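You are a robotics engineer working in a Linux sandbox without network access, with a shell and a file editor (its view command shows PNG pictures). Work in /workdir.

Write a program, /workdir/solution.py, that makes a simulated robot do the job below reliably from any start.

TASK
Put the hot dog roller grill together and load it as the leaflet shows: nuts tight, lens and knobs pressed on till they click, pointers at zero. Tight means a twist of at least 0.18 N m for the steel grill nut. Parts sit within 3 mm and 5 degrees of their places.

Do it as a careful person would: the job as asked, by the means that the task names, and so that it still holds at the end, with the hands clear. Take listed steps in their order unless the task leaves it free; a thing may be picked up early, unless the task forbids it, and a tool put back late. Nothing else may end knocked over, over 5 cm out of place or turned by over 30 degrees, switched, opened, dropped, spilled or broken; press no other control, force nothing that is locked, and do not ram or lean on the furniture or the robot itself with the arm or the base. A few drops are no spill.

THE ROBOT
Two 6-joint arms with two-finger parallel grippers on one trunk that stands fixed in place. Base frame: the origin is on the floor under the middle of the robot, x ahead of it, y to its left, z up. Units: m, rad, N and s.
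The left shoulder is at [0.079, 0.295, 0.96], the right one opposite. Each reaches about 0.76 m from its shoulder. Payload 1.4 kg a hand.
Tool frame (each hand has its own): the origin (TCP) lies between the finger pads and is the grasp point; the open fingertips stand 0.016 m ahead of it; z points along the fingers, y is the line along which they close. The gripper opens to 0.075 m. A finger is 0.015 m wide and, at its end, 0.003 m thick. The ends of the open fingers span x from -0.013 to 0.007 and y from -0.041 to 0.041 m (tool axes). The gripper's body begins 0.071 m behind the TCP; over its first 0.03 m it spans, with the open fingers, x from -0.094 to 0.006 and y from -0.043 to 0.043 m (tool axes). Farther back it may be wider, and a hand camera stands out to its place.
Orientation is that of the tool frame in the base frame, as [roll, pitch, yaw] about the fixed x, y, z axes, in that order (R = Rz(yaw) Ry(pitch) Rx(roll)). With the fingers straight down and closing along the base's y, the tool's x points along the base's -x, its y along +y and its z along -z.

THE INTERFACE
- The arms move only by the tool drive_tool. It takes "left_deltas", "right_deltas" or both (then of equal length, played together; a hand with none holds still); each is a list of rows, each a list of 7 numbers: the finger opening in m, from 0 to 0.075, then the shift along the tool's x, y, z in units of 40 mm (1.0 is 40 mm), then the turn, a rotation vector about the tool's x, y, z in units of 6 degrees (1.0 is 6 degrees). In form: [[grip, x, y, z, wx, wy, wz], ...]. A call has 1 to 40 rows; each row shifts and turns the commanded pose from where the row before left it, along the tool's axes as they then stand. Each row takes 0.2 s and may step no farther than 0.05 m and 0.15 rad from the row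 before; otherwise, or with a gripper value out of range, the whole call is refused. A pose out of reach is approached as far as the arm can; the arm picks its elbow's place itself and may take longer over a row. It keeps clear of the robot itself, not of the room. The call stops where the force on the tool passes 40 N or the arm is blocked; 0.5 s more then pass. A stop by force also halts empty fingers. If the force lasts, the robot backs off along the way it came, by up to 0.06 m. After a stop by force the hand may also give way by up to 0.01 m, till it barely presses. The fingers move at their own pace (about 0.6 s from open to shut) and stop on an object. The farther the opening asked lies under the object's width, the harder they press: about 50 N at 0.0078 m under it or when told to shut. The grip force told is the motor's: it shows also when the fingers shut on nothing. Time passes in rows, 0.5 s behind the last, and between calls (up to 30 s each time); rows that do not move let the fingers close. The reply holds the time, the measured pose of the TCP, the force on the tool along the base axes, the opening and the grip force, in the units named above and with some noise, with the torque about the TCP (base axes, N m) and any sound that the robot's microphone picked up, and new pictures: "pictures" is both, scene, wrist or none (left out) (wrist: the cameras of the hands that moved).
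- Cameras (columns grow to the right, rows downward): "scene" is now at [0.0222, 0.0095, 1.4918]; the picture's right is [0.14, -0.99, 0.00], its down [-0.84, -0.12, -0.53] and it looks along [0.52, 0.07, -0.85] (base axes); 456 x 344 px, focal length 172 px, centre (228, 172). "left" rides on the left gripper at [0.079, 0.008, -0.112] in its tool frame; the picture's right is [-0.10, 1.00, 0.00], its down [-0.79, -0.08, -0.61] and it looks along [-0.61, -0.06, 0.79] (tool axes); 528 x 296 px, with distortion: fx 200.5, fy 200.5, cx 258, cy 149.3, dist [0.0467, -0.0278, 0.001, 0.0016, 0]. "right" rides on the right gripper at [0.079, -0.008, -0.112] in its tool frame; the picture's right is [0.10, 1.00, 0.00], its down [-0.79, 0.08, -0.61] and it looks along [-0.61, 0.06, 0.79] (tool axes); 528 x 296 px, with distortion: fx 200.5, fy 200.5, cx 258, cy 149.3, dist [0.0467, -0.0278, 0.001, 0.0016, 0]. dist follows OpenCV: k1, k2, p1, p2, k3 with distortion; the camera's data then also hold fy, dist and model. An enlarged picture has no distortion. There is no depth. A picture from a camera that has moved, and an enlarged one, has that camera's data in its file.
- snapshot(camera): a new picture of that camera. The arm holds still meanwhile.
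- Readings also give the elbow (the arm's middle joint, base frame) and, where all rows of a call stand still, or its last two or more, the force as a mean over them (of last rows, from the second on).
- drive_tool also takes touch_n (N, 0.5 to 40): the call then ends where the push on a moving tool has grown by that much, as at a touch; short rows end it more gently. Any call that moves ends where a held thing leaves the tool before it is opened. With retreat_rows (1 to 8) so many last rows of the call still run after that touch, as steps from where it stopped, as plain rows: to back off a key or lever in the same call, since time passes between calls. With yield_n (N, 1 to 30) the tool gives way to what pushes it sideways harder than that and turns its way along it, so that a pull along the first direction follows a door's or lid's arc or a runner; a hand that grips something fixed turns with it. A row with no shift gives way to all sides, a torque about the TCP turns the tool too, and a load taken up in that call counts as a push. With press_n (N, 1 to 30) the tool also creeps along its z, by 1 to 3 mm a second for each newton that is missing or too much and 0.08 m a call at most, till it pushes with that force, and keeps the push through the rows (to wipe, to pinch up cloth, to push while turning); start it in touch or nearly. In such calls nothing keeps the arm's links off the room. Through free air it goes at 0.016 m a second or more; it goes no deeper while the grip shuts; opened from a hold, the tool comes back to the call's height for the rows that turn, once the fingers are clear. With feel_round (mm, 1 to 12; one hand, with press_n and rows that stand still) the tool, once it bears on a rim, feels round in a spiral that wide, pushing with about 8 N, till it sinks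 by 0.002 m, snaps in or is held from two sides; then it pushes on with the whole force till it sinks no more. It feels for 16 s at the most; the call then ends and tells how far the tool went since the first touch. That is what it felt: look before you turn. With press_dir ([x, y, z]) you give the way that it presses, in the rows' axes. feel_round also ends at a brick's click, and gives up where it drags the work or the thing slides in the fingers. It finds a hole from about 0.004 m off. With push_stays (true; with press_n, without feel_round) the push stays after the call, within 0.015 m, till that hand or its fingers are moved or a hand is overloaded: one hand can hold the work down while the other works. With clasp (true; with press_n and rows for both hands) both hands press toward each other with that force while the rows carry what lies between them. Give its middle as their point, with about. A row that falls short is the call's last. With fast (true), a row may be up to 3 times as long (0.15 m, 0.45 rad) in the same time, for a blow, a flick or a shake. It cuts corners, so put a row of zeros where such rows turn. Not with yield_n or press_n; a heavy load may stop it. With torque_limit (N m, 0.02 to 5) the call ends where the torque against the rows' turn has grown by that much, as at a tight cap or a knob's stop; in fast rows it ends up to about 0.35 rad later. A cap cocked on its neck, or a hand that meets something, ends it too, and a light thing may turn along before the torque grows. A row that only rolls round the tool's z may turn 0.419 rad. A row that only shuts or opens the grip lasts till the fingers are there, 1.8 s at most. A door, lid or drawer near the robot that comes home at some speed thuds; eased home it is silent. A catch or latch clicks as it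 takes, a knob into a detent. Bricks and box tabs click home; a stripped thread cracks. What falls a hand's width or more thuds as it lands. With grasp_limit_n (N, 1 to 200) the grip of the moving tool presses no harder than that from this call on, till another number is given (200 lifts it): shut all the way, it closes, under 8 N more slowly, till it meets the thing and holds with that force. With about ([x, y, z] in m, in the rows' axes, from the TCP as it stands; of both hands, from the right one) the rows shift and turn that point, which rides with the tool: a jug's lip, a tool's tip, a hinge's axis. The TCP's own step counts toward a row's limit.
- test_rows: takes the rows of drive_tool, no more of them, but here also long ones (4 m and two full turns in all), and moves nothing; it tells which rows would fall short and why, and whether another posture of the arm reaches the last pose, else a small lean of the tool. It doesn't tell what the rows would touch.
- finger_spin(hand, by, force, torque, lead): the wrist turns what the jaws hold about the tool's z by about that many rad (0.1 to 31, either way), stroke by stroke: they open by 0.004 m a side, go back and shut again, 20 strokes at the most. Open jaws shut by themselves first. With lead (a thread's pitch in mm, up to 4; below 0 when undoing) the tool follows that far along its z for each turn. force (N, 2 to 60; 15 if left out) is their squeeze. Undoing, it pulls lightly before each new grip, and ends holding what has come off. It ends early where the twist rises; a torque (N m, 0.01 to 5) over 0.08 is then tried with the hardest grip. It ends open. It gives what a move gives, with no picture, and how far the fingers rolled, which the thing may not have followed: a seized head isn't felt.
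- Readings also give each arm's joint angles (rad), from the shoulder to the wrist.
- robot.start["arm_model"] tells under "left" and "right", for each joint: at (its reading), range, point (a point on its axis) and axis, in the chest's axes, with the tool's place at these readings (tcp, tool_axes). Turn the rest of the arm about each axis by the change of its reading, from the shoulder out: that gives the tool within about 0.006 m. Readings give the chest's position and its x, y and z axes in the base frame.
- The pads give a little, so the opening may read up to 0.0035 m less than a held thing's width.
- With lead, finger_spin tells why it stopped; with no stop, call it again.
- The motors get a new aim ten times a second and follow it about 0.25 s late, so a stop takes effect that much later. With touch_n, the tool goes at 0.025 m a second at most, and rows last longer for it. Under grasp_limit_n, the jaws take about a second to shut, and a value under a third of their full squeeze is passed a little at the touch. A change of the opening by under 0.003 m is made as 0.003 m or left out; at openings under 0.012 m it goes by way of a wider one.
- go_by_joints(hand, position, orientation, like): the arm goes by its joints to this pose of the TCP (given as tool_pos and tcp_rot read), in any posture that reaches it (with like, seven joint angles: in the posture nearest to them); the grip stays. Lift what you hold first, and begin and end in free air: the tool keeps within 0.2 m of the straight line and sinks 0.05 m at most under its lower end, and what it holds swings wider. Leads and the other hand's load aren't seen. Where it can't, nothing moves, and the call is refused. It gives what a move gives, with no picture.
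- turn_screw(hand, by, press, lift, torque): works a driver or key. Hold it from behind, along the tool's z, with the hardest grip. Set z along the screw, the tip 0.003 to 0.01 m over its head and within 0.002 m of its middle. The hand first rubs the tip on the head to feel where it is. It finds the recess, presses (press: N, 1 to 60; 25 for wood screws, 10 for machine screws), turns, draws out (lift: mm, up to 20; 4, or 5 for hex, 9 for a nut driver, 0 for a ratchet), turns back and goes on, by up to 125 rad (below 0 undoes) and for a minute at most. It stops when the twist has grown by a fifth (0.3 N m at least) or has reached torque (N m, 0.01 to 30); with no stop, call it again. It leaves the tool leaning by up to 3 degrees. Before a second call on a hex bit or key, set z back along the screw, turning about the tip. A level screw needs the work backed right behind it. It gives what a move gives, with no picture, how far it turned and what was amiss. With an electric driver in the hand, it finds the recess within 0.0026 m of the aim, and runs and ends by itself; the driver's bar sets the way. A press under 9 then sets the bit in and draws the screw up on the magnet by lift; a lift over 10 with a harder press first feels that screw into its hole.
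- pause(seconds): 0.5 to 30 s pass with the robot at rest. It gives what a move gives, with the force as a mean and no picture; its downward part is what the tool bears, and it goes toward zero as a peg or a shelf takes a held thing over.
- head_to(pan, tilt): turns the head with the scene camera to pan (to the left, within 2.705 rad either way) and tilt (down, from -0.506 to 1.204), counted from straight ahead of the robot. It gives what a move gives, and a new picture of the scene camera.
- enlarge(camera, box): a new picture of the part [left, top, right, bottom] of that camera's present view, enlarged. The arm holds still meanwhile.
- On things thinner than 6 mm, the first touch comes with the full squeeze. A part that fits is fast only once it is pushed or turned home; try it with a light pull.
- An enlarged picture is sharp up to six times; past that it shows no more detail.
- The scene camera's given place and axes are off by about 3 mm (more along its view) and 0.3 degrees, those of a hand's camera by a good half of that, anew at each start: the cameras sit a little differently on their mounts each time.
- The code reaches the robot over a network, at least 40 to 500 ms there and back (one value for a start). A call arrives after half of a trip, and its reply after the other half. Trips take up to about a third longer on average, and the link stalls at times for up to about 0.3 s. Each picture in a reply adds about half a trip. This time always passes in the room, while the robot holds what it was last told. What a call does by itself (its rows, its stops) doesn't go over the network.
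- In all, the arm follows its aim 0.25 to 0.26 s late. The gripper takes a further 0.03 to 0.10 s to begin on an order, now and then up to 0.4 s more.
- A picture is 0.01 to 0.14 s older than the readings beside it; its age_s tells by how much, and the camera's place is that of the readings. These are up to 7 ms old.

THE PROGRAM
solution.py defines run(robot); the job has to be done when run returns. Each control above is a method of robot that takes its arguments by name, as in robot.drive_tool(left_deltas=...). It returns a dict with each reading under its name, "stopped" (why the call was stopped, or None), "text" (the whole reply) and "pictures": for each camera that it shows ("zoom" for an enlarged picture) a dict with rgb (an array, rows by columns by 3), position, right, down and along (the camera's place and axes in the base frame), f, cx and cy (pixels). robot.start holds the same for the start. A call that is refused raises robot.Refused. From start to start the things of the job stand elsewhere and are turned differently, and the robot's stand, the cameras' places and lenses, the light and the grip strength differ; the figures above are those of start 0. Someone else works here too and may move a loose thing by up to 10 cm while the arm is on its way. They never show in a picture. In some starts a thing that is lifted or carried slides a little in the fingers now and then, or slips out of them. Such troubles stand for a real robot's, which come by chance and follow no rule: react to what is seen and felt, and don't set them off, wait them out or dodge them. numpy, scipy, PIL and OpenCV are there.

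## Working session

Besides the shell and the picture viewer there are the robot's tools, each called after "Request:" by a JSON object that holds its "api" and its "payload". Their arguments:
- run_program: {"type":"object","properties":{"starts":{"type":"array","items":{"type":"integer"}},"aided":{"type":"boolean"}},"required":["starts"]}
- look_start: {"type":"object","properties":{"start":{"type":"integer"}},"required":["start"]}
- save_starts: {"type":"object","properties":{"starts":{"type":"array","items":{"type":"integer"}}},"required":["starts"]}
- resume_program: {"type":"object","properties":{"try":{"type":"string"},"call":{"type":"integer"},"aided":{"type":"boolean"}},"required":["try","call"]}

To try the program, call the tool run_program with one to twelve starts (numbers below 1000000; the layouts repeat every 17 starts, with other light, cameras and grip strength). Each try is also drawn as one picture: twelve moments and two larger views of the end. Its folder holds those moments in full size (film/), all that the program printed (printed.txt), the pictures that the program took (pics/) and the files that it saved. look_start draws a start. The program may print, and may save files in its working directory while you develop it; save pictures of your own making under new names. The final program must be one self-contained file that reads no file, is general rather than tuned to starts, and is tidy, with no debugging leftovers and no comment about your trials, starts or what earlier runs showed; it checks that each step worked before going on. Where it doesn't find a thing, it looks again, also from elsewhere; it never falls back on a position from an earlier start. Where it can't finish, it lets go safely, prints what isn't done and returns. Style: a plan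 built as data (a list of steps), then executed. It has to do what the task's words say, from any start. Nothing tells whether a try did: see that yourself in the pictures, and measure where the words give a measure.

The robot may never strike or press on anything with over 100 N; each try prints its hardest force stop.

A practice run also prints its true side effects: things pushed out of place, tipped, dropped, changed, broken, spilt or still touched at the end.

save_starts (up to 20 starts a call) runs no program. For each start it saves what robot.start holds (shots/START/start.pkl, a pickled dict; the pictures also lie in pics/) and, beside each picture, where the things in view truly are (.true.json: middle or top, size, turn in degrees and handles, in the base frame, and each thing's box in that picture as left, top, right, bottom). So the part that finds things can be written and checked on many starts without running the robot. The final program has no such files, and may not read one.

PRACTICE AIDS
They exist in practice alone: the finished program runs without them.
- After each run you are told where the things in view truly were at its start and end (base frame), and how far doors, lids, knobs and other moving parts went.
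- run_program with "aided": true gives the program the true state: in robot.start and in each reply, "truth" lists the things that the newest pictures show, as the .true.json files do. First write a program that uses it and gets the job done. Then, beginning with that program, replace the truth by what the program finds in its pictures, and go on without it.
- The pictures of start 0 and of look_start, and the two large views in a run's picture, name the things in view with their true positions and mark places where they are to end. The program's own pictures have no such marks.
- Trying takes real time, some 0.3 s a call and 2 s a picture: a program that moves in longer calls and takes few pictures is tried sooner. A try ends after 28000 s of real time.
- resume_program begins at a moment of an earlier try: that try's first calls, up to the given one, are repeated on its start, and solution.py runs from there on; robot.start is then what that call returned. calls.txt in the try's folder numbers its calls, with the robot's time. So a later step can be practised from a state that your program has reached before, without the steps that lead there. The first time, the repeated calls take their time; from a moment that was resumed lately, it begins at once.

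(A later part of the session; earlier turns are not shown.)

```bash
cd /workdir; cat src/j_job.py
```

```text
# ---------------------------------------------------------------- looking for things with the head

class Lookout:
    """Builds the scene from the head's pictures, and keeps it up to date."""

    def __init__(self, robot):
        self.head, self.mishaps = Head(robot), (Trouble, robot.Refused, ValueError, IndexError)
        self.scene = self.first_view = None
        self.arms = [Arm(robot, side) for side in SIDES]

    def travel(self, arm, q):
        """Swing an arm to the given joint angles, with the other one out of its way."""
        for other in self.arms:
            if other is not arm and not other.held and min(norm(other.q - PARKED), norm(other.q - RAISED)) > 0.2:
                other.swing(route(self.scene, other, PARKED), 0.035)
        arm.swing(route(self.scene, arm, q), 0.025 if arm.held else 0.035)

    def bulk(self):
        """The parts of the robot, as screens for the head's views."""
        return [(shape, np.eye(4), 0.008) for shape in (CHEST, *[arm.shape() for arm in self.arms])]

    def head_screens(self):
        placed = [(thing.kind.shape, thing.T) for thing in self.scene.things if thing.placed]
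        return [(shape, T, 0.002) for shape, T in self.scene.solids()[:2] + placed] + self.bulk()

    def clear_view(self, points):
        """Take the arms out of the head's way."""
        for arm in self.arms:
            postures = arm.q, PARKED, RAISED
            hidden = [arm_shape(arm.side, q).hides(self.head.wide.camera[:3, 3], points, 0.01).mean() for q in postures]
            best = np.argmin(np.add(hidden, (0, 0.01, 0.02)))
            if best:
                self.travel(arm, postures[best])

    def panorama(self):
        self.clear_view(self.scene.spots()[::37])
        return stitch(self.head.tiles(self.scene.leaflet), self.scene.leaflet, (-0.42, 0.24), (-0.6, 0.6))

    def survey(self):
        """Find the grill and all the parts."""
        for arm in self.arms:
            arm.swing([PARKED], 0.035)
        grill = self.head.find_grill()
        self.scene = Scene(grill, self.head.find_leaflet(grill))
        self.first_view, screens = self.panorama(), self.head_screens()
        for kind in KINDS:
            for T in search(kind, self.first_view, self.scene.spots(), screens, kind.count):
                self.scene.things.append(Thing(kind, T, resting(kind, T, 2.5, 1.5)))
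                self.scene.fixtures += [(kind.stand, level(T, T[2, 3]))] if kind.stand else []

    def sight(self, kind, view, spots, screens):
        """Add to the scene a thing of the kind that a view shows at one of the spots. Returns it, or None."""
        stands = self.scene.stands(kind)
        for T in search(kind, view, spots, screens, 1, stands):
            thing = Thing(kind, T, resting(kind, T, 3, 2), astray=on_grill(T), unsure=bool(kind.falls))
            if stands and not any(in_row(T, place) for place in stands):
                ray = T[:3, 3] - view.camera[:3, 3]
                lower = ray * (kind.lie()[2, 3] - kind.rest * MM) / ray[2]
                thing.T = shifted(T, lower * (self.scene.room(thing, shifted(T, lower)[None], MM)[0] > 0))
                thing.doubt += spread((0, 0, 2), (0, 2, 0), T)
                thing.doubt[:3, :3] += 0.3 * np.outer(lower, lower)
            self.scene.things.append(thing)
            return thing
        return None

    def find_again(self, thing):
        """Look for a thing near where it was, and return it. If it isn't there, it is lost until a wider search."""
        scene, middle = self.scene, level(thing.T, TABLE_Z)[:3, 3]
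        self.clear_view(padded(middle, 0.1))
        scene.things.remove(thing)
        scene.mistakes += [thing.T] * (thing.misses > 2)
        spots = scene.spots(thing.kind)
        found = self.sight(thing.kind, self.head.view(padded(middle, 0.2)), spots[norm(spots - middle) < 0.15],
                           self.head_screens())
        if found and norm(offset(thing.T, found.T)[:2]) < 0.008:
            found.misses = thing.misses
        return found

    def glance(self):
        """The head's view of the grill."""
        view = self.head.view(padded(apply(self.scene.grill, np.concatenate(GRILL.corners)), 0.01))
        view.screens = self.bulk()
        return view

    def overview(self, kind=None):
        """The head's view of a kind of thing on the grill, with its camera set right by the grill's edges."""
        grill, view = self.scene.grill, self.glance()
        parts = [(thing.kind.shape, thing.T, MM) for thing in self.scene.things if thing.placed]
        fit = locate(GRILL, grill, spread(2, 0.3), [view], parts, enough=0.45)
        if fit.share < 0.25 and fit.count > 60:
            raise Trouble("the grill isn't where it was")
        view.camera = grill @ inv(fit.T) @ view.camera
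        if kind is WIENER:
            view.by_colour()
        return view

    def follow_grill(self):
        """Find the grill again, if it has been moved."""
        grill = self.scene.grill
        for _ in range(2):
            with suppress(Trouble):
                return self.overview()
            self.clear_view(padded(grill[:3, 3], 0.15))
        view = self.head.view(padded(grill[:3, 3], 0.25))
        fit = locate(GRILL, grill, spread((50, 50, 0.5), (0.1, 0.1, 8)), [view], self.bulk(), samples=12000)
        if fit.share > 0.35:
            self.scene.move_grill(level(fit.T, TABLE_Z))


# ---------------------------------------------------------------- handling things

class Hands(Lookout):
    """Takes things up and puts them down, guided by the hands' cameras."""

    # Where to aim at each try to seat a part: mm along and across the camera's view.
    SEEKING = (0, 0), (0, 0), (1.2, 0), (-1.2, 0), (0, 1.2), (0, -1.2), (2.4, 0), (-2.4, 0)

    def __init__(self, robot):
        super().__init__(robot)
        self.thing = None  # the one that is being fetched or carried
        self.before = None  # the head's view of the grill before that thing came near it

    def travel_to(self, arm, tool):
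        self.travel(arm, arm.solve(tool)[0])

    def hover(self, arm, target, tilt, roll, far):
        """Point the open hand at a target from about so far, tilted away from the shoulder and rolled (degrees)."""
        toward = np.arctan2(*(target - shoulder(arm.side))[1::-1])
        more, back = grid(np.arange(-45, 31, 5), np.arange(0, 0.3, 0.03))
        tools = (at(*target) @ turn(EZ, toward) @ FINGERS_DOWN @ turn(EY, -(tilt + more) * DEG)
                 @ turn(EZ, roll * DEG) @ at(z=-far - back))
        q, room = arm.solve(tools)
        able = (room > 0.01) & off_body(arm.side, q) & (q[:, 2] < Arm.TIGHT_BEND)
        able &= self.scene.clearance(arm, q, 0.075, 0.05) > 0.045
        if able.any():
            arm.opening = 0.075
            self.travel(arm, q[np.where(able, np.abs(more) / 200 + back, np.inf).argmin()])

    # -- looking with the hands

    def screens(self, arm, but=()):
        """All that may hide something from a hand's camera, except for the given things and shapes."""
        near = [(hand_shape(arm.width), arm.tool())] + ([(arm.held.kind.shape, arm.load())] if arm.held else [])
        return [(shape, T, 2 * MM) for shape, T in near if shape not in but] + self.scene.screens([arm.held, *but])

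    def see_grill(self, arm, view, **search):
        """Correct an arm by the grill's edges. Where many should show but don't fit, its errors are sought anew."""
        grill, screens, known = self.scene.grill, self.screens(arm, [GRILL]), arm.P.copy()
        plain = len(view.visible(GRILL, grill, screens)[0]) > 150
        fit = arm.observe(GRILL, lambda x: grill, [view], spread(0.1, 0.03), screens, 0.35 + 0.08 * plain, **search)
        if plain and not fit:
            self.overview()
            arm.P[arm.BASE, arm.BASE] += spread(8, 0.8)
            fit = arm.observe(GRILL, lambda x: grill, [view], spread(0.1, 0.03), screens, 0.5, samples=5000)
            arm.P = arm.P if fit else known
        return fit

    def calibrate(self, arm):
        """Learn where the hand's camera sits, and how the arm's readings differ from its true pose."""
        if arm.calibrated:
            return
        target, fits = apply(self.scene.grill, (-0.02, 0, 0.05)), []
        for stance in ((25, 0, 0.22), (40, 60, 0.15), (25, -60, 0.15)):
            self.hover(arm, target, *stance)
            if not any(fits):
                view = arm.view(apply(arm.tool(), finger_points(arm.width)[:70]), 2)
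                arm.observe(finger_outlines(arm.width), arm.tool, [view], spread(0.3, 0.2))
                self.see_grill(arm, arm.view(padded(target, 0.25)), samples=5000)
            fits.append(self.see_grill(arm, arm.view(apply(self.scene.grill, np.concatenate(GRILL.corners)))))
        if not any(fits):
            raise Trouble(f"the {arm.side} hand's camera doesn't make out the grill")
        arm.calibrated = True

    def see_thing(self, arm, thing):
        kind = thing.kind
        view = arm.view(padded(apply(thing.T, kind.shape.surface()), 0.012))
        fit = arm.observe(kind.shape, lambda x: thing.T, [view], thing.doubt, self.screens(arm, [thing]),
                          kind.plain + 0.1 * (kind in (PAN, COVER)) - 0.05 * thing.misses)
        if not fit:
            thing.misses += 1
            raise Trouble(f"the {kind.name} isn't where it was")
        thing.T = fit.T @ pointing(kind, view, fit.T)

    def see_held(self, arm):
        """Look how the load sits in the fingers, where it may have slid."""
        kind = arm.held.kind
        view = arm.view(padded(apply(arm.load(), kind.shape.surface()), 0.008))
        screens = [screen for screen in self.screens(arm) if screen[0] is not kind.shape]
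        for slide in (1, 2.5, 7):
            arm.P[arm.GRIP, arm.GRIP] += spread((2, 0, 2), (0, 2.5 if kind.period else 1.5, 0)) * slide ** 2
            if arm.observe(kind.shape, arm.load, [view], spread(0.05, 0.03), screens, kind.plain, enough=0.9):
                arm.grip = arm.grip if arm.held.fallen() else arm.grip @ pointing(kind, view, arm.load())
                arm.held.misses = 0
                return
        arm.set_grip(arm.in_hand(), spread(2, 2))
        arm.held.misses += 1
        raise Trouble(f"the {kind.name} doesn't show in the fingers as it should")

    def see_from_above(self, arm):
        """Let the head tell where the load is along its length, which the hand's camera sees end on."""
        along = np.r_[0.0015 * arm.in_hand()[:3, 0], 0, 0, 0]
        arm.P[arm.GRIP, arm.GRIP] += np.outer(along, along)
        kind = arm.held.kind
        arm.observe(kind.shape, arm.load, [self.overview(kind)], spread(0.6, 0.4), riding=False, enough=1)

    def aim_at(self, arm, goal):
        """Look at the load and at the grill around its goal."""
        self.see_held(arm)
        self.see_grill(arm, arm.view(padded(apply(np.array([arm.load(), goal]), arm.held.kind.shape.surface()), 0.025)))

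    def look_from(self, target, stance, radius):
        """The view of a target, from a stance over it, of the hand that is nearer to it."""
        arm = min(self.arms, key=lambda arm: norm(target - shoulder(arm.side)))
        self.calibrate(arm)
        self.hover(arm, target, *stance)
        view = arm.view(padded(target, radius))
        view.screens = [(hand_shape(arm.width), arm.tool(), 2 * MM)]
        return view

    def inspect(self, thing):
        """Look from two sides how a small thing lies. False if it isn't there; it is then taken out of the scene."""
        kind, spot = thing.kind, foot(thing.kind, thing.T)
        views = [self.look_from(spot + 0.01 * EZ, (20, roll, 0.05), 0.04) for roll in (60, -60)]
        fit = find_lie(kind, spot, views, self.scene.screens([thing], 2 * MM))
        if fit.share > (0.54 if kind is NUT and on_grill(fit.T) else 0.38):
            thing.T, thing.unsure = fit.T @ pointing(kind, views[0], fit.T), False
            thing.doubt, thing.astray = resting(kind, thing.T, 2.5, 1.5), on_grill(thing.T)
            return True
        self.scene.things.remove(thing)
        self.scene.mistakes.append(thing.T)
        return False

    def find_on_grill(self, lost):
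        """Look for a lost thing under where it was last, and where the grill has changed since it was taken up."""
        scene, kind = self.scene, lost.kind
        self.clear_view(apply(scene.grill, np.concatenate(GRILL.corners)))
        view, perches = self.glance(), scene.perches()
        under = perches[norm((perches - lost.T[:3, 3])[:, :2]) < 2.5 * MM][:1]
        for spot in [*under, *novelties(view, self.before, perches, self.before.screens)[:4]]:
            if kind.falls:
                scene.things.append(Thing(kind, at(*spot), spread(7, 4), unsure=True))
                if self.inspect(scene.things[-1]):
                    return
            elif self.sight(kind, view, perches[norm(perches - spot) < kind.face[0] * MM], self.head_screens()):
                return

    def searches(self, kind):
        """Search the table for a thing of the kind, with the head and then the hands, pausing after each look."""
        scene, view, screens = self.scene, self.panorama(), self.head_screens()
        self.sight(kind, view, scene.spots(kind), screens)
        yield
        for spot in novelties(view, self.first_view, scene.spots(), screens + scene.screens()) if kind.falls else ():
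            scene.things.append(Thing(kind, at(*spot), spread(7, 4), unsure=True))
            yield
        y, x = grid((0.12, -0.12, 0.36, -0.36), (-0.25, -0.02))
        for target in [*[T[:3, 3] for T in scene.stands(kind)[:1]], *apply(scene.leaflet, np.c_[x, y, 0 * x])]:
            view, spots = self.look_from(target, (15, 0, 0.25), 0.18), scene.spots(kind)
            spots = spots[view.holds(view.project(spots), 20) & (norm(spots - target) < 0.27)]
            self.sight(kind, view, spots, scene.screens())
            yield

    def find(self, kind):
        """The loose things of a kind, sought anew if none is known."""
        for _ in itertools.chain([None], self.searches(kind)):
            for thing in [thing for thing in self.scene.things if thing.kind is kind and thing.unsure]:
                self.inspect(thing)
            if self.scene.loose(kind):
                return self.scene.loose(kind)
        raise Trouble(f"no {kind.name} is to be seen")

    # -- getting hold of a thing

    def fetch(self, kind, home):
        """Get a thing of the kind into a hand that can put it at home. Returns that arm."""
        for done in range(10):
            things = self.find(kind)
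            for self.scene.daring in (0, 1.5, 3):
                plan = plan_fetch(self.scene, self.arms, things, home, 2 * done)
                if plan:
                    break
            else:
                self.thing = things[0]
                self.thing.misses += 2
                break
            arms = [part.arm for part in (plan.first, plan.second) if part] if isinstance(plan, Relay) else [plan.arm]
< truncated lines 286-396 >
        places = [] if on_grill(thing.T) else [thing.T]
        if for_good or not thing.kind.stand:
            free = self.scene.places(thing, arm.load()[:, 3])
            places += list(free[np.argsort(norm(offset(arm.load(), free) * np.repeat((1, 0.05), 3)))[:800:4]])
        for place in places:
            goal = self.goal_for(arm, place)
            if goal is not None:
                return self.set_down(arm, goal)

    def seat(self, arm, home):
        """Bring the load over its home and let it down there."""
        thing, kind, goal = arm.held, arm.held.kind, self.goal_for(arm, home)
        if goal is None:
            raise Trouble(f"the {kind.name} can't be brought to its place as it is held")
        ahead = unit((goal @ inv(arm.in_hand()))[:3, 0] * (1, 1, 0))

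        def over(height):
            aside = np.dot(self.SEEKING[thing.blocks % len(self.SEEKING)], [ahead, np.cross(EZ, ahead)])
            aside -= (kind is WIENER) * (aside @ goal[:3, 0]) * goal[:3, 0]
            return shifted(goal, (aside + height * EZ) * MM) @ inv(arm.in_hand())

        self.travel_to(arm, over(kind.entry + 24))
        for _ in range(3):
            self.aim_at(arm, goal)
            arm.correct(arm.move(over(kind.entry + 11)), 0.8)
            arm.settle(over(kind.entry + 5), 1.5, 2.5, 0.8, 3)
            self.aim_at(arm, goal)
            if kind in (PAN, GUARD, WIENER) or kind.period and thing.blocks:
                self.see_from_above(arm)
            arm.settle(over(kind.entry + 3), 0.7, 2.5, 0.5)
            if norm(offset(arm.tool(), over(0))[:2]) < 2.5 * MM:
                down = not kind.entry or self.lower(arm, over, kind.entry, kind.proud)
                if down and (not kind.slack or self.feel_middle(arm, goal, kind.slack)):
                    thing.fast = arm.heard_snap()
                    return
                thing.blocks += 1
            arm.move(over(kind.entry + 22), 0.008)
        raise Trouble(f"the {kind.name} doesn't go into its place")

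    def lower(self, arm, over, height, floor):
        """Let the load down to the floor height in steps, pushing a little where it lags. False if it is blocked."""
        push, moment = 0, arm.moment
        while push < 5 and norm(arm.moment - moment) < 0.35:
            goal = max(height - 7, floor)
            miss = arm.move(over(goal), 0.003, push=-push * EZ)
            height, before = goal - miss[2] / MM, height
            if arm.heard_snap() or height < floor + 1.5 and push > arm.held.kind.weight:
                break
            push += 1.2 * (before - height < 3 or goal == floor)
            arm.correct(miss * SIDEWAYS, 0 if push else 0.5)
        return arm.heard_snap() or height < floor + 2.5 and norm(miss[:2]) < 4.5 * MM

    def feel_middle(self, arm, goal, slack):
        """Slide the load to the wall at each end, and then to the middle. False if the walls aren't felt."""
        start, way, stops = shifted(arm.tool(), MM * EZ + (goal - arm.load())[:3, 3] * (1, 1, 0)), goal[:3, 0], []
        for side in SIGNS:
            miss = arm.move(shifted(start, side * (slack + 7) * MM * way), 0.003, push=1.5 * side * way)
            stops.append(side * (slack + 7) - miss[:3] @ way / MM)
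        felt = abs(stops[0] - stops[1] - 2 * slack) < 3.5
        arm.settle(shifted(start, felt * np.mean(stops) * MM * way), 0.6, 2, 2, 10)
        return felt

    def release(self, arm):
        """Open the fingers as far as there is room, and lift the hand off."""
        thing = arm.held
        thing.T, arm.held = arm.load(), None
        with suppress(Trouble):
            arm.relax()
        arm.jaws(self.scene.opening_for(arm, arm.q, thing), grasp_limit_n=200)
        arm.move(arm.above(arm.tool(), 0.035), 0.008)

    # -- seeing whether it sits

    def measure(self, thing, home, views, screens):
        """Find in the views where a thing lies that should be at home. Returns the nudge by which it is off."""
        kind, goal = thing.kind, nearest_twin(thing.kind, home, thing.T)
        seated = spread((1.5, 1.5, 0.7), (0.7, 0.7, 1.5)) if kind.period else spread((0.4, 0.4, 2), (1, 1, 0.01))
        doubts = seated + (kind is WIENER) * spread((2.5, 0, 0), 0, home), spread((12, 12, 5), 5)
        fits = [locate(kind.shape, goal, doubt, views, screens, enough=1) for doubt in doubts]
        shares = [fit.share * (fit.count > 10) for fit in fits]
        better = shares[1] > shares[0] + 0.12 and shares[1] * fits[1].count > shares[0] * fits[0].count
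        loose = int(shares[0] < kind.plain - 0.05 or better and fits[1].T[2, 3] > goal[2, 3] - 1.5 * MM)
        fit, thing.doubt = fits[loose], doubts[loose]
        if shares[loose] < kind.plain - 0.05:
            raise Trouble(f"the {kind.name} isn't at its place")
        thing.T = fit.T @ pointing(kind, views[0], fit.T)
        return offset(goal, thing.T)

    def check(self, arm, thing, home):
        """Look with the hand and the head whether a thing sits at home."""
        view = arm.view(padded(apply(home, thing.kind.shape.surface()), 0.03))
        self.see_grill(arm, view)
        miss = self.measure(thing, home, [view, self.overview()], self.screens(arm, [thing]))
        far, askew = norm(miss[:3]) / MM, norm(miss[3:]) / DEG
        if far > thing.kind.leeway or askew > 4.2:
            raise Trouble(f"the {thing.kind.name} sits {far:.1f} mm and {askew:.1f} degrees off")
        thing.T = nearest_twin(thing.kind, home, thing.T)

    def look_down(self, thing, home):
        """Measure with the head alone, which sees both ends of a long thing."""
        self.clear_view(apply(home, thing.kind.shape.surface()))
        return self.measure(thing, home, [self.overview(thing.kind)], self.scene.screens([thing]))


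# ---------------------------------------------------------------- the steps of the job

class Job(Hands):
    SNAP_PUSHES = 7, 11, 14, 17, 20, 23, 26, 29  # N
    TIGHT = 0.3  # N m over the friction of a free nut; the task asks for 0.18

    def home(self, step):
        return self.scene.grill @ at(*np.multiply(step.place[:3], MM)) @ turn(EZ, step.place[3] * DEG)

    def carry_out(self, step, tries=8):
        """Put a part at the step's place and fasten it, trying again after each mishap."""
        self.thing, self.before, self.scene.vain = None, None, []
        for done in range(tries):
            try:
                if not (self.thing and self.thing.placed):
                    self.put(step)
                return getattr(self, step.fasten)(step, self.thing) if step.fasten else None
            except self.mishaps as trouble:
                print(f"{step.name}: {trouble}")
            with suppress(*self.mishaps):
                self.recover(keep=None if done % 2 else step.kind)
        raise Trouble("it went wrong too often")

    def put(self, step):
        """Put a loose part at the step's place."""
        kind, home = step.kind, self.home(step)
        arm = next((arm for arm in self.arms if arm.held), None) or self.fetch(kind, shifted(home, step.drop * MM * EZ))
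        thing = arm.held
        if thing.kind is not kind:
            raise Trouble(f"the {thing.kind.name} is still in the hand")
        self.seat(arm, shifted(home, step.drop * MM * EZ))
        thing.astray = True
        self.release(arm)
        if kind is not WIENER:
            self.check(arm, thing, shifted(home, (0 if thing.fast else kind.proud) * MM * EZ))
        thing.placed, thing.astray = True, False

    def centre(self, step, thing):
        """Slide a thing that nothing guides until it sits at home, asking a little less after each slide."""
        kind, home = thing.kind, self.home(step)
        while True:
            thing.placed, thing.astray = False, True
            miss = self.look_down(thing, home)
            slide = miss[:3] @ home[:3, 0] * home[:3, 0]
            thing.placed = norm(miss[:3] - slide) < 3.5 * MM and norm(miss[3:]) < 4.2 * DEG
            thing.T = shifted(nearest_twin(kind, home, thing.T), slide) if thing.placed else thing.T
            if thing.placed and norm(slide) < min(1.6 + 0.3 * thing.slides, 2.8) * MM:
                thing.astray = False
                return
            thing.slides += 1
            grasp = least(plan_grasp(self.scene, thing, Choice(arm, kind.holds, rate_holds(kind.holds)))
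                          for arm in self.arms if arm.calibrated and thing.placed)
            if not grasp or thing.slides % 6 == 0:
                thing.placed = False
                raise Trouble(f"the {kind.name} sits {norm(miss[:3]) / MM:.1f} mm off")
            self.take_hold(grasp)
            grasp.arm.settle(shifted(grasp.arm.tool(), -slide), 0.6, 2.5, 2)
            self.release(grasp.arm)

    def tighten(self, step, nut):
        """Screw a nut down, stroke by stroke, until it holds against the twist that makes it tight."""
        nut.T = shifted(self.home(step), MM * EZ)
        arm, tools = max([(arm, plan_strokes(self.scene, arm, nut)) for arm in self.arms], key=lambda p: len(p[1]))
        if len(tools) < 3:
            raise Trouble("no hand can turn the nut")
        self.calibrate(arm)
        arm.opening = 0.05
        self.travel_to(arm, arm.above(tools[0], 0.03))
        self.see_grill(arm, arm.view(padded(nut.T[:3, 3], 0.07)))
        arm.settle(tools[0], 1.5, 2, 1.5, 3)
        free, stiff = [0.05], False
        for _ in range(8 * 45 // (len(tools) - 1)):
            if stiff and self.wring(arm, nut, self.TIGHT + np.median(free)):
                self.lift_off(arm, 0.05)
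                return self.check(arm, nut, self.home(step))
            stiff = not stiff and not self.stroke(arm, nut, tools, free)
            reached = norm(offset(tools, arm.tool())[:, 3:]).argmin()
            miss = arm.follow(0.05, tools[reached::-1])
            arm.correct(miss, 0.4)
            if norm(miss[:3]) > 0.005:
                arm.settle(tools[0], 2, 3, 2, 3)
        raise Trouble("the nut doesn't get tight")

    def stroke(self, arm, nut, tools, free):
        """Give a nut one stroke with a light grip, and note the twist among the free ones. False if it resists."""
        try:
            miss = arm.follow(0, tools[1:], -1.5 * EZ, grasp_limit_n=24, torque_limit=0.15)
        except Trouble:
            return False
        if not arm.grips(NUT):
            raise Trouble("the fingers missed the nut")
        free.append(arm.twist_about(nut.T[:3, 3]))
        return free[-1] < np.median(free) + 0.1 and norm(miss[:2]) < 0.004

    def wring(self, arm, nut, twist):
        """Turn a nut on in small steps with the hardest grip. True once it has held against the twist."""
        arm.jaws(0, grasp_limit_n=200)
        if not arm.grips(NUT):
            raise Trouble("the fingers missed the nut")
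        arm.relax()
        start, felt = inv(nut.T) @ arm.tool(), []
        for angle in np.arange(1, 30) * 1.2 * DEG:
            arm.move(nut.T @ turn(EZ, -angle) @ start)
            felt.append(arm.twist_about(nut.T[:3, 3]))
            if min(felt[-2:]) > twist - 0.05 and felt[-1] > twist:
                return True
            if len(felt) > 6 and max(felt[-4:]) < twist / 2.5:
                break
        return False

    def press(self, step, thing):
        """Press a part onto its post with the shut fingertips until it snaps, unless it has done so as it went on."""
        if thing.fast:
            return
        home, thing.placed, thing.astray = self.home(step), False, True
        top = apply(home, (0, 0, np.concatenate(thing.kind.shape.corners)[:, 2].max() + thing.kind.proud * MM))
        plan = least(plan_press(self.scene, arm, thing, top) for arm in self.arms)
        if not plan:
            raise Trouble(f"no hand can press the {thing.kind.name} on")
        arm, tool = plan.arm, plan.tool
        self.calibrate(arm)
        arm.opening = 0
        self.travel_to(arm, arm.above(tool, 0.025))
        self.see_grill(arm, arm.view(padded(top, 0.07)))
        arm.settle(arm.above(tool, 0.006), 1, 2.5, 1.5, 4)
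        arm.sounds = ""
        for _ in range(4):
            miss = arm.move(tool, 0.005, push=-3 * EZ)
            if norm(miss[:2]) < 2 * MM:
                break
            arm.correct(miss * SIDEWAYS, 1)
            arm.move(arm.above(tool, 0.008))
        for push in self.SNAP_PUSHES:
            miss = arm.move(tool, 0.005, push=-push * EZ)
            if arm.heard_snap() or norm(miss[:2]) > 0.008:
                break
            arm.correct(miss * SIDEWAYS, 0.5)
        arm.move(tool, 0.012)
        arm.move(arm.above(tool, 0.035))
        if not arm.heard_snap():
            self.scene.vain.append(tool)
            raise Trouble(f"the {thing.kind.name} hasn't clicked")
        self.check(arm, thing, home)
        thing.placed, thing.astray, thing.fast = True, False, True

    # -- after a mishap

    def lift_off(self, arm, opening):
        """Stop pushing, set the fingers and raise the hand."""
        with suppress(Trouble):
            arm.relax()
        arm.jaws(opening, **{"grasp_limit_n": 200} if opening else {})
        arm.move(arm.above(arm.tool(), 0.035), 0.008)

    def recover(self, keep):
        """Take the hands clear, holding on only to a thing of the kind to keep, and look for what has moved."""
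        for arm in self.arms:
            if arm.held:
                with suppress(Trouble):
                    arm.jaws(0)
                if not arm.grips(arm.held.kind):
                    arm.held.T, arm.held = arm.load(), None
            if arm.tool()[2, 3] < TABLE_Z + 0.15:
                around = not arm.held and arm.width > MM
                self.lift_off(arm, max(arm.opening, arm.width + 0.008 * (arm.squeeze > 1)) if around else 0)
            if arm.adrift and not arm.held:
                self.travel(arm, PARKED)
        self.follow_grill()
        for arm in [arm for arm in self.arms if arm.held and (arm.held.kind is not keep or arm.held.misses)][:1]:
            self.lay_aside(arm)
        thing, holding = self.thing, any(arm.held for arm in self.arms)
        if thing in self.scene.things and not (holding or thing.placed) and (thing.misses or not thing.astray):
            self.track_down(thing)

    def track_down(self, thing):
        """Look for a thing that isn't where it seemed to be: close to that, on the table around, and on the grill."""
        if thing.astray and thing.misses < 5 and not thing.kind.falls:
            with suppress(Trouble):
                return self.look_down(thing, thing.T)
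        found = self.find_again(thing)
        if self.before and (not found or found.unsure and not self.inspect(found)):
            self.find_on_grill(thing)

    def withdraw(self):
        """Set down what the hands still hold, and take them clear."""
        for arm in self.arms if self.scene else ():
            with suppress(*self.mishaps):
                if arm.held:
                    self.lay_aside(arm, for_good=True)
                self.travel(arm, PARKED)
```

```bash
cd /workdir; sed -n 283,398p src/j_job.py
```

```text
                self.thing.misses += 2
                break
            arms = [part.arm for part in (plan.first, plan.second) if part] if isinstance(plan, Relay) else [plan.arm]
            if all(arm.calibrated for arm in arms):
                with suppress(Replan):
                    {Grasp: self.pick, Relay: self.relay, Pull: self.pull}[type(plan)](plan)
            for arm in arms:
                self.calibrate(arm)
            if arms[-1].held:
                return arms[-1]
        raise Trouble(f"no hand gets hold of the {kind.name}")

    def approach(self, arm, thing, tool, opening):
        """Bring the hand over a pose on a thing and look. Returns that pose as the thing truly lies."""
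        self.thing, on_thing, arm.opening = thing, inv(thing.T) @ tool, opening
        self.travel_to(arm, arm.above(tool, 0.045))
        self.see_thing(arm, thing)
        change, tool = offset(tool, thing.T @ on_thing), thing.T @ on_thing
        spoilt = norm(change[:3]) > 0.015 or norm(change[3:]) > 15 * DEG or arm.solve(tool)[1] < 3 * MM
        if spoilt and not any(other.held for other in self.arms):
            raise Replan(f"the {thing.kind.name} lies otherwise")
        return tool

    def pull(self, pull):
        arm, thing = pull.arm, pull.thing
        start, before = self.approach(arm, thing, pull.start, 0), thing.T
        arm.settle(arm.above(start, 0.016), 1.5, 3, 2, 3)
        arm.settle(start, 2.5, 2, 3, 2)
        for share in (0.33, 0.67, 1):
            miss = arm.move(shifted(start, share * pull.way), 0.005, push=-pull.push * EZ)
            arm.correct(miss * (1, 1, 1, 0, 0, 0), 0.5)
        arm.move(shifted(start, pull.way), 0.005)
        arm.relax()
        arm.move(shifted(arm.tool(), 0.03 * EZ - 0.004 * unit(pull.way)))
        thing.T = pull.end
        found = self.find_again(thing)
        if found and norm(offset(before, found.T)[:3]) < norm(offset(before, pull.end)[:3]) / 4:
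            self.scene.vain += [start] * 4

    def take_hold(self, grasp):
        """Shut the fingers on a thing where it lies."""
        arm, thing, kind = grasp.arm, grasp.thing, grasp.thing.kind
        opening = self.scene.opening_for(arm, arm.solve(grasp.tool)[0], thing) if thing.astray else thing.opening() * MM
        tool = self.approach(arm, thing, grasp.tool, opening)
        self.before = self.before or self.glance()
        self.scene.vain.append(tool)
        arm.correct(arm.move(arm.above(tool, 0.02)))
        for higher in np.add((0, 2.5), thing.astray * kind.shallower) * MM:
            arm.settle(shifted(tool, higher * EZ), 1.5, 1.2, 1.0, 3 if thing.astray else 5)
            miss = offset(np.eye(4), inv(tool) @ arm.tool()) * (1, 0, 1, 0, 1, 0)
            if norm(miss[:3]) > 0.006 + higher:
                raise Trouble(f"the fingers don't get down to the {kind.name}")
            arm.jaws(0, grasp_limit_n=kind.squeeze)
            if arm.width < (kind.width + 3) * MM:
                break
            arm.jaws(opening)
        if not arm.grips(kind):
            thing.misses += 2
            raise Trouble(f"the fingers missed the {kind.name}")
        self.scene.vain.pop()
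        arm.held, arm.sounds, thing.placed = thing, "", False
        arm.set_grip(inv(grasp.hold @ nudged(np.eye(4), miss)), spread((1, 0.6, 1), (1.5, 2, 1.5)))

    def pick(self, grasp, giver=None):
        """Take a thing up from where it lies, or from the other hand."""
        arm, thing = grasp.arm, grasp.thing
        self.take_hold(grasp)
        if giver:
            self.release(giver)
            self.travel(giver, PARKED)
        arm.lead, height = np.zeros(6), 0.035 + thing.astray * thing.kind.entry * MM / 2
        arm.move(arm.above(arm.tool(), height), 0.008)
        thing.astray = thing.fast = False
        self.see_held(arm)

    def relay(self, relay):
        giver, thing = relay.first.arm, relay.first.thing
        self.pick(relay.first)
        if not relay.in_air:
            self.set_down(giver, relay.tool @ inv(relay.first.hold))
            return None if relay.second else self.find_again(thing)
        self.travel_to(giver, relay.tool)
        self.see_held(giver)
        thing.doubt = spread(3, 1.5)
        with self.scene.supposing(thing, giver.load(), giver.shape()):
            grasp = plan_grasp(self.scene, thing, relay.second)
            if not grasp:
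                raise Trouble(f"the other hand can't take the {thing.kind.name} over")
            self.pick(grasp, giver)

    # -- putting it down

    def goal_for(self, arm, home):
        """Among the load's poses at home that look alike, the best for the arm; None if it reaches none."""
        tool, cost = rate_drops(self.scene, arm, arm.held, home, inv(arm.in_hand())[None], least=1, brushing=20)
        return nearest_twin(arm.held.kind, home, tool[0] @ arm.in_hand()) if np.isfinite(cost[0]) else None

    def set_down(self, arm, place):
        def over(height):
            return arm.above(place @ inv(arm.in_hand()), height * MM)

        thing = arm.held
        self.travel_to(arm, over(35))
        with suppress(Trouble):
            self.see_held(arm)
        arm.settle(over(24), 1.5, 3, 1.5, 2)
        self.lower(arm, over, 22, 0)
        self.release(arm)
        thing.T = shifted(place, (thing.T - place)[:3, 3] * (1, 1, 0))
        thing.doubt = resting(thing.kind, thing.T, 3, 2)

    def lay_aside(self, arm, for_good=False):
        """Put the load back where it lay, or else on a free place nearby."""
        thing = arm.held
        places = [] if on_grill(thing.T) else [thing.T]
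        if for_good or not thing.kind.stand:
```

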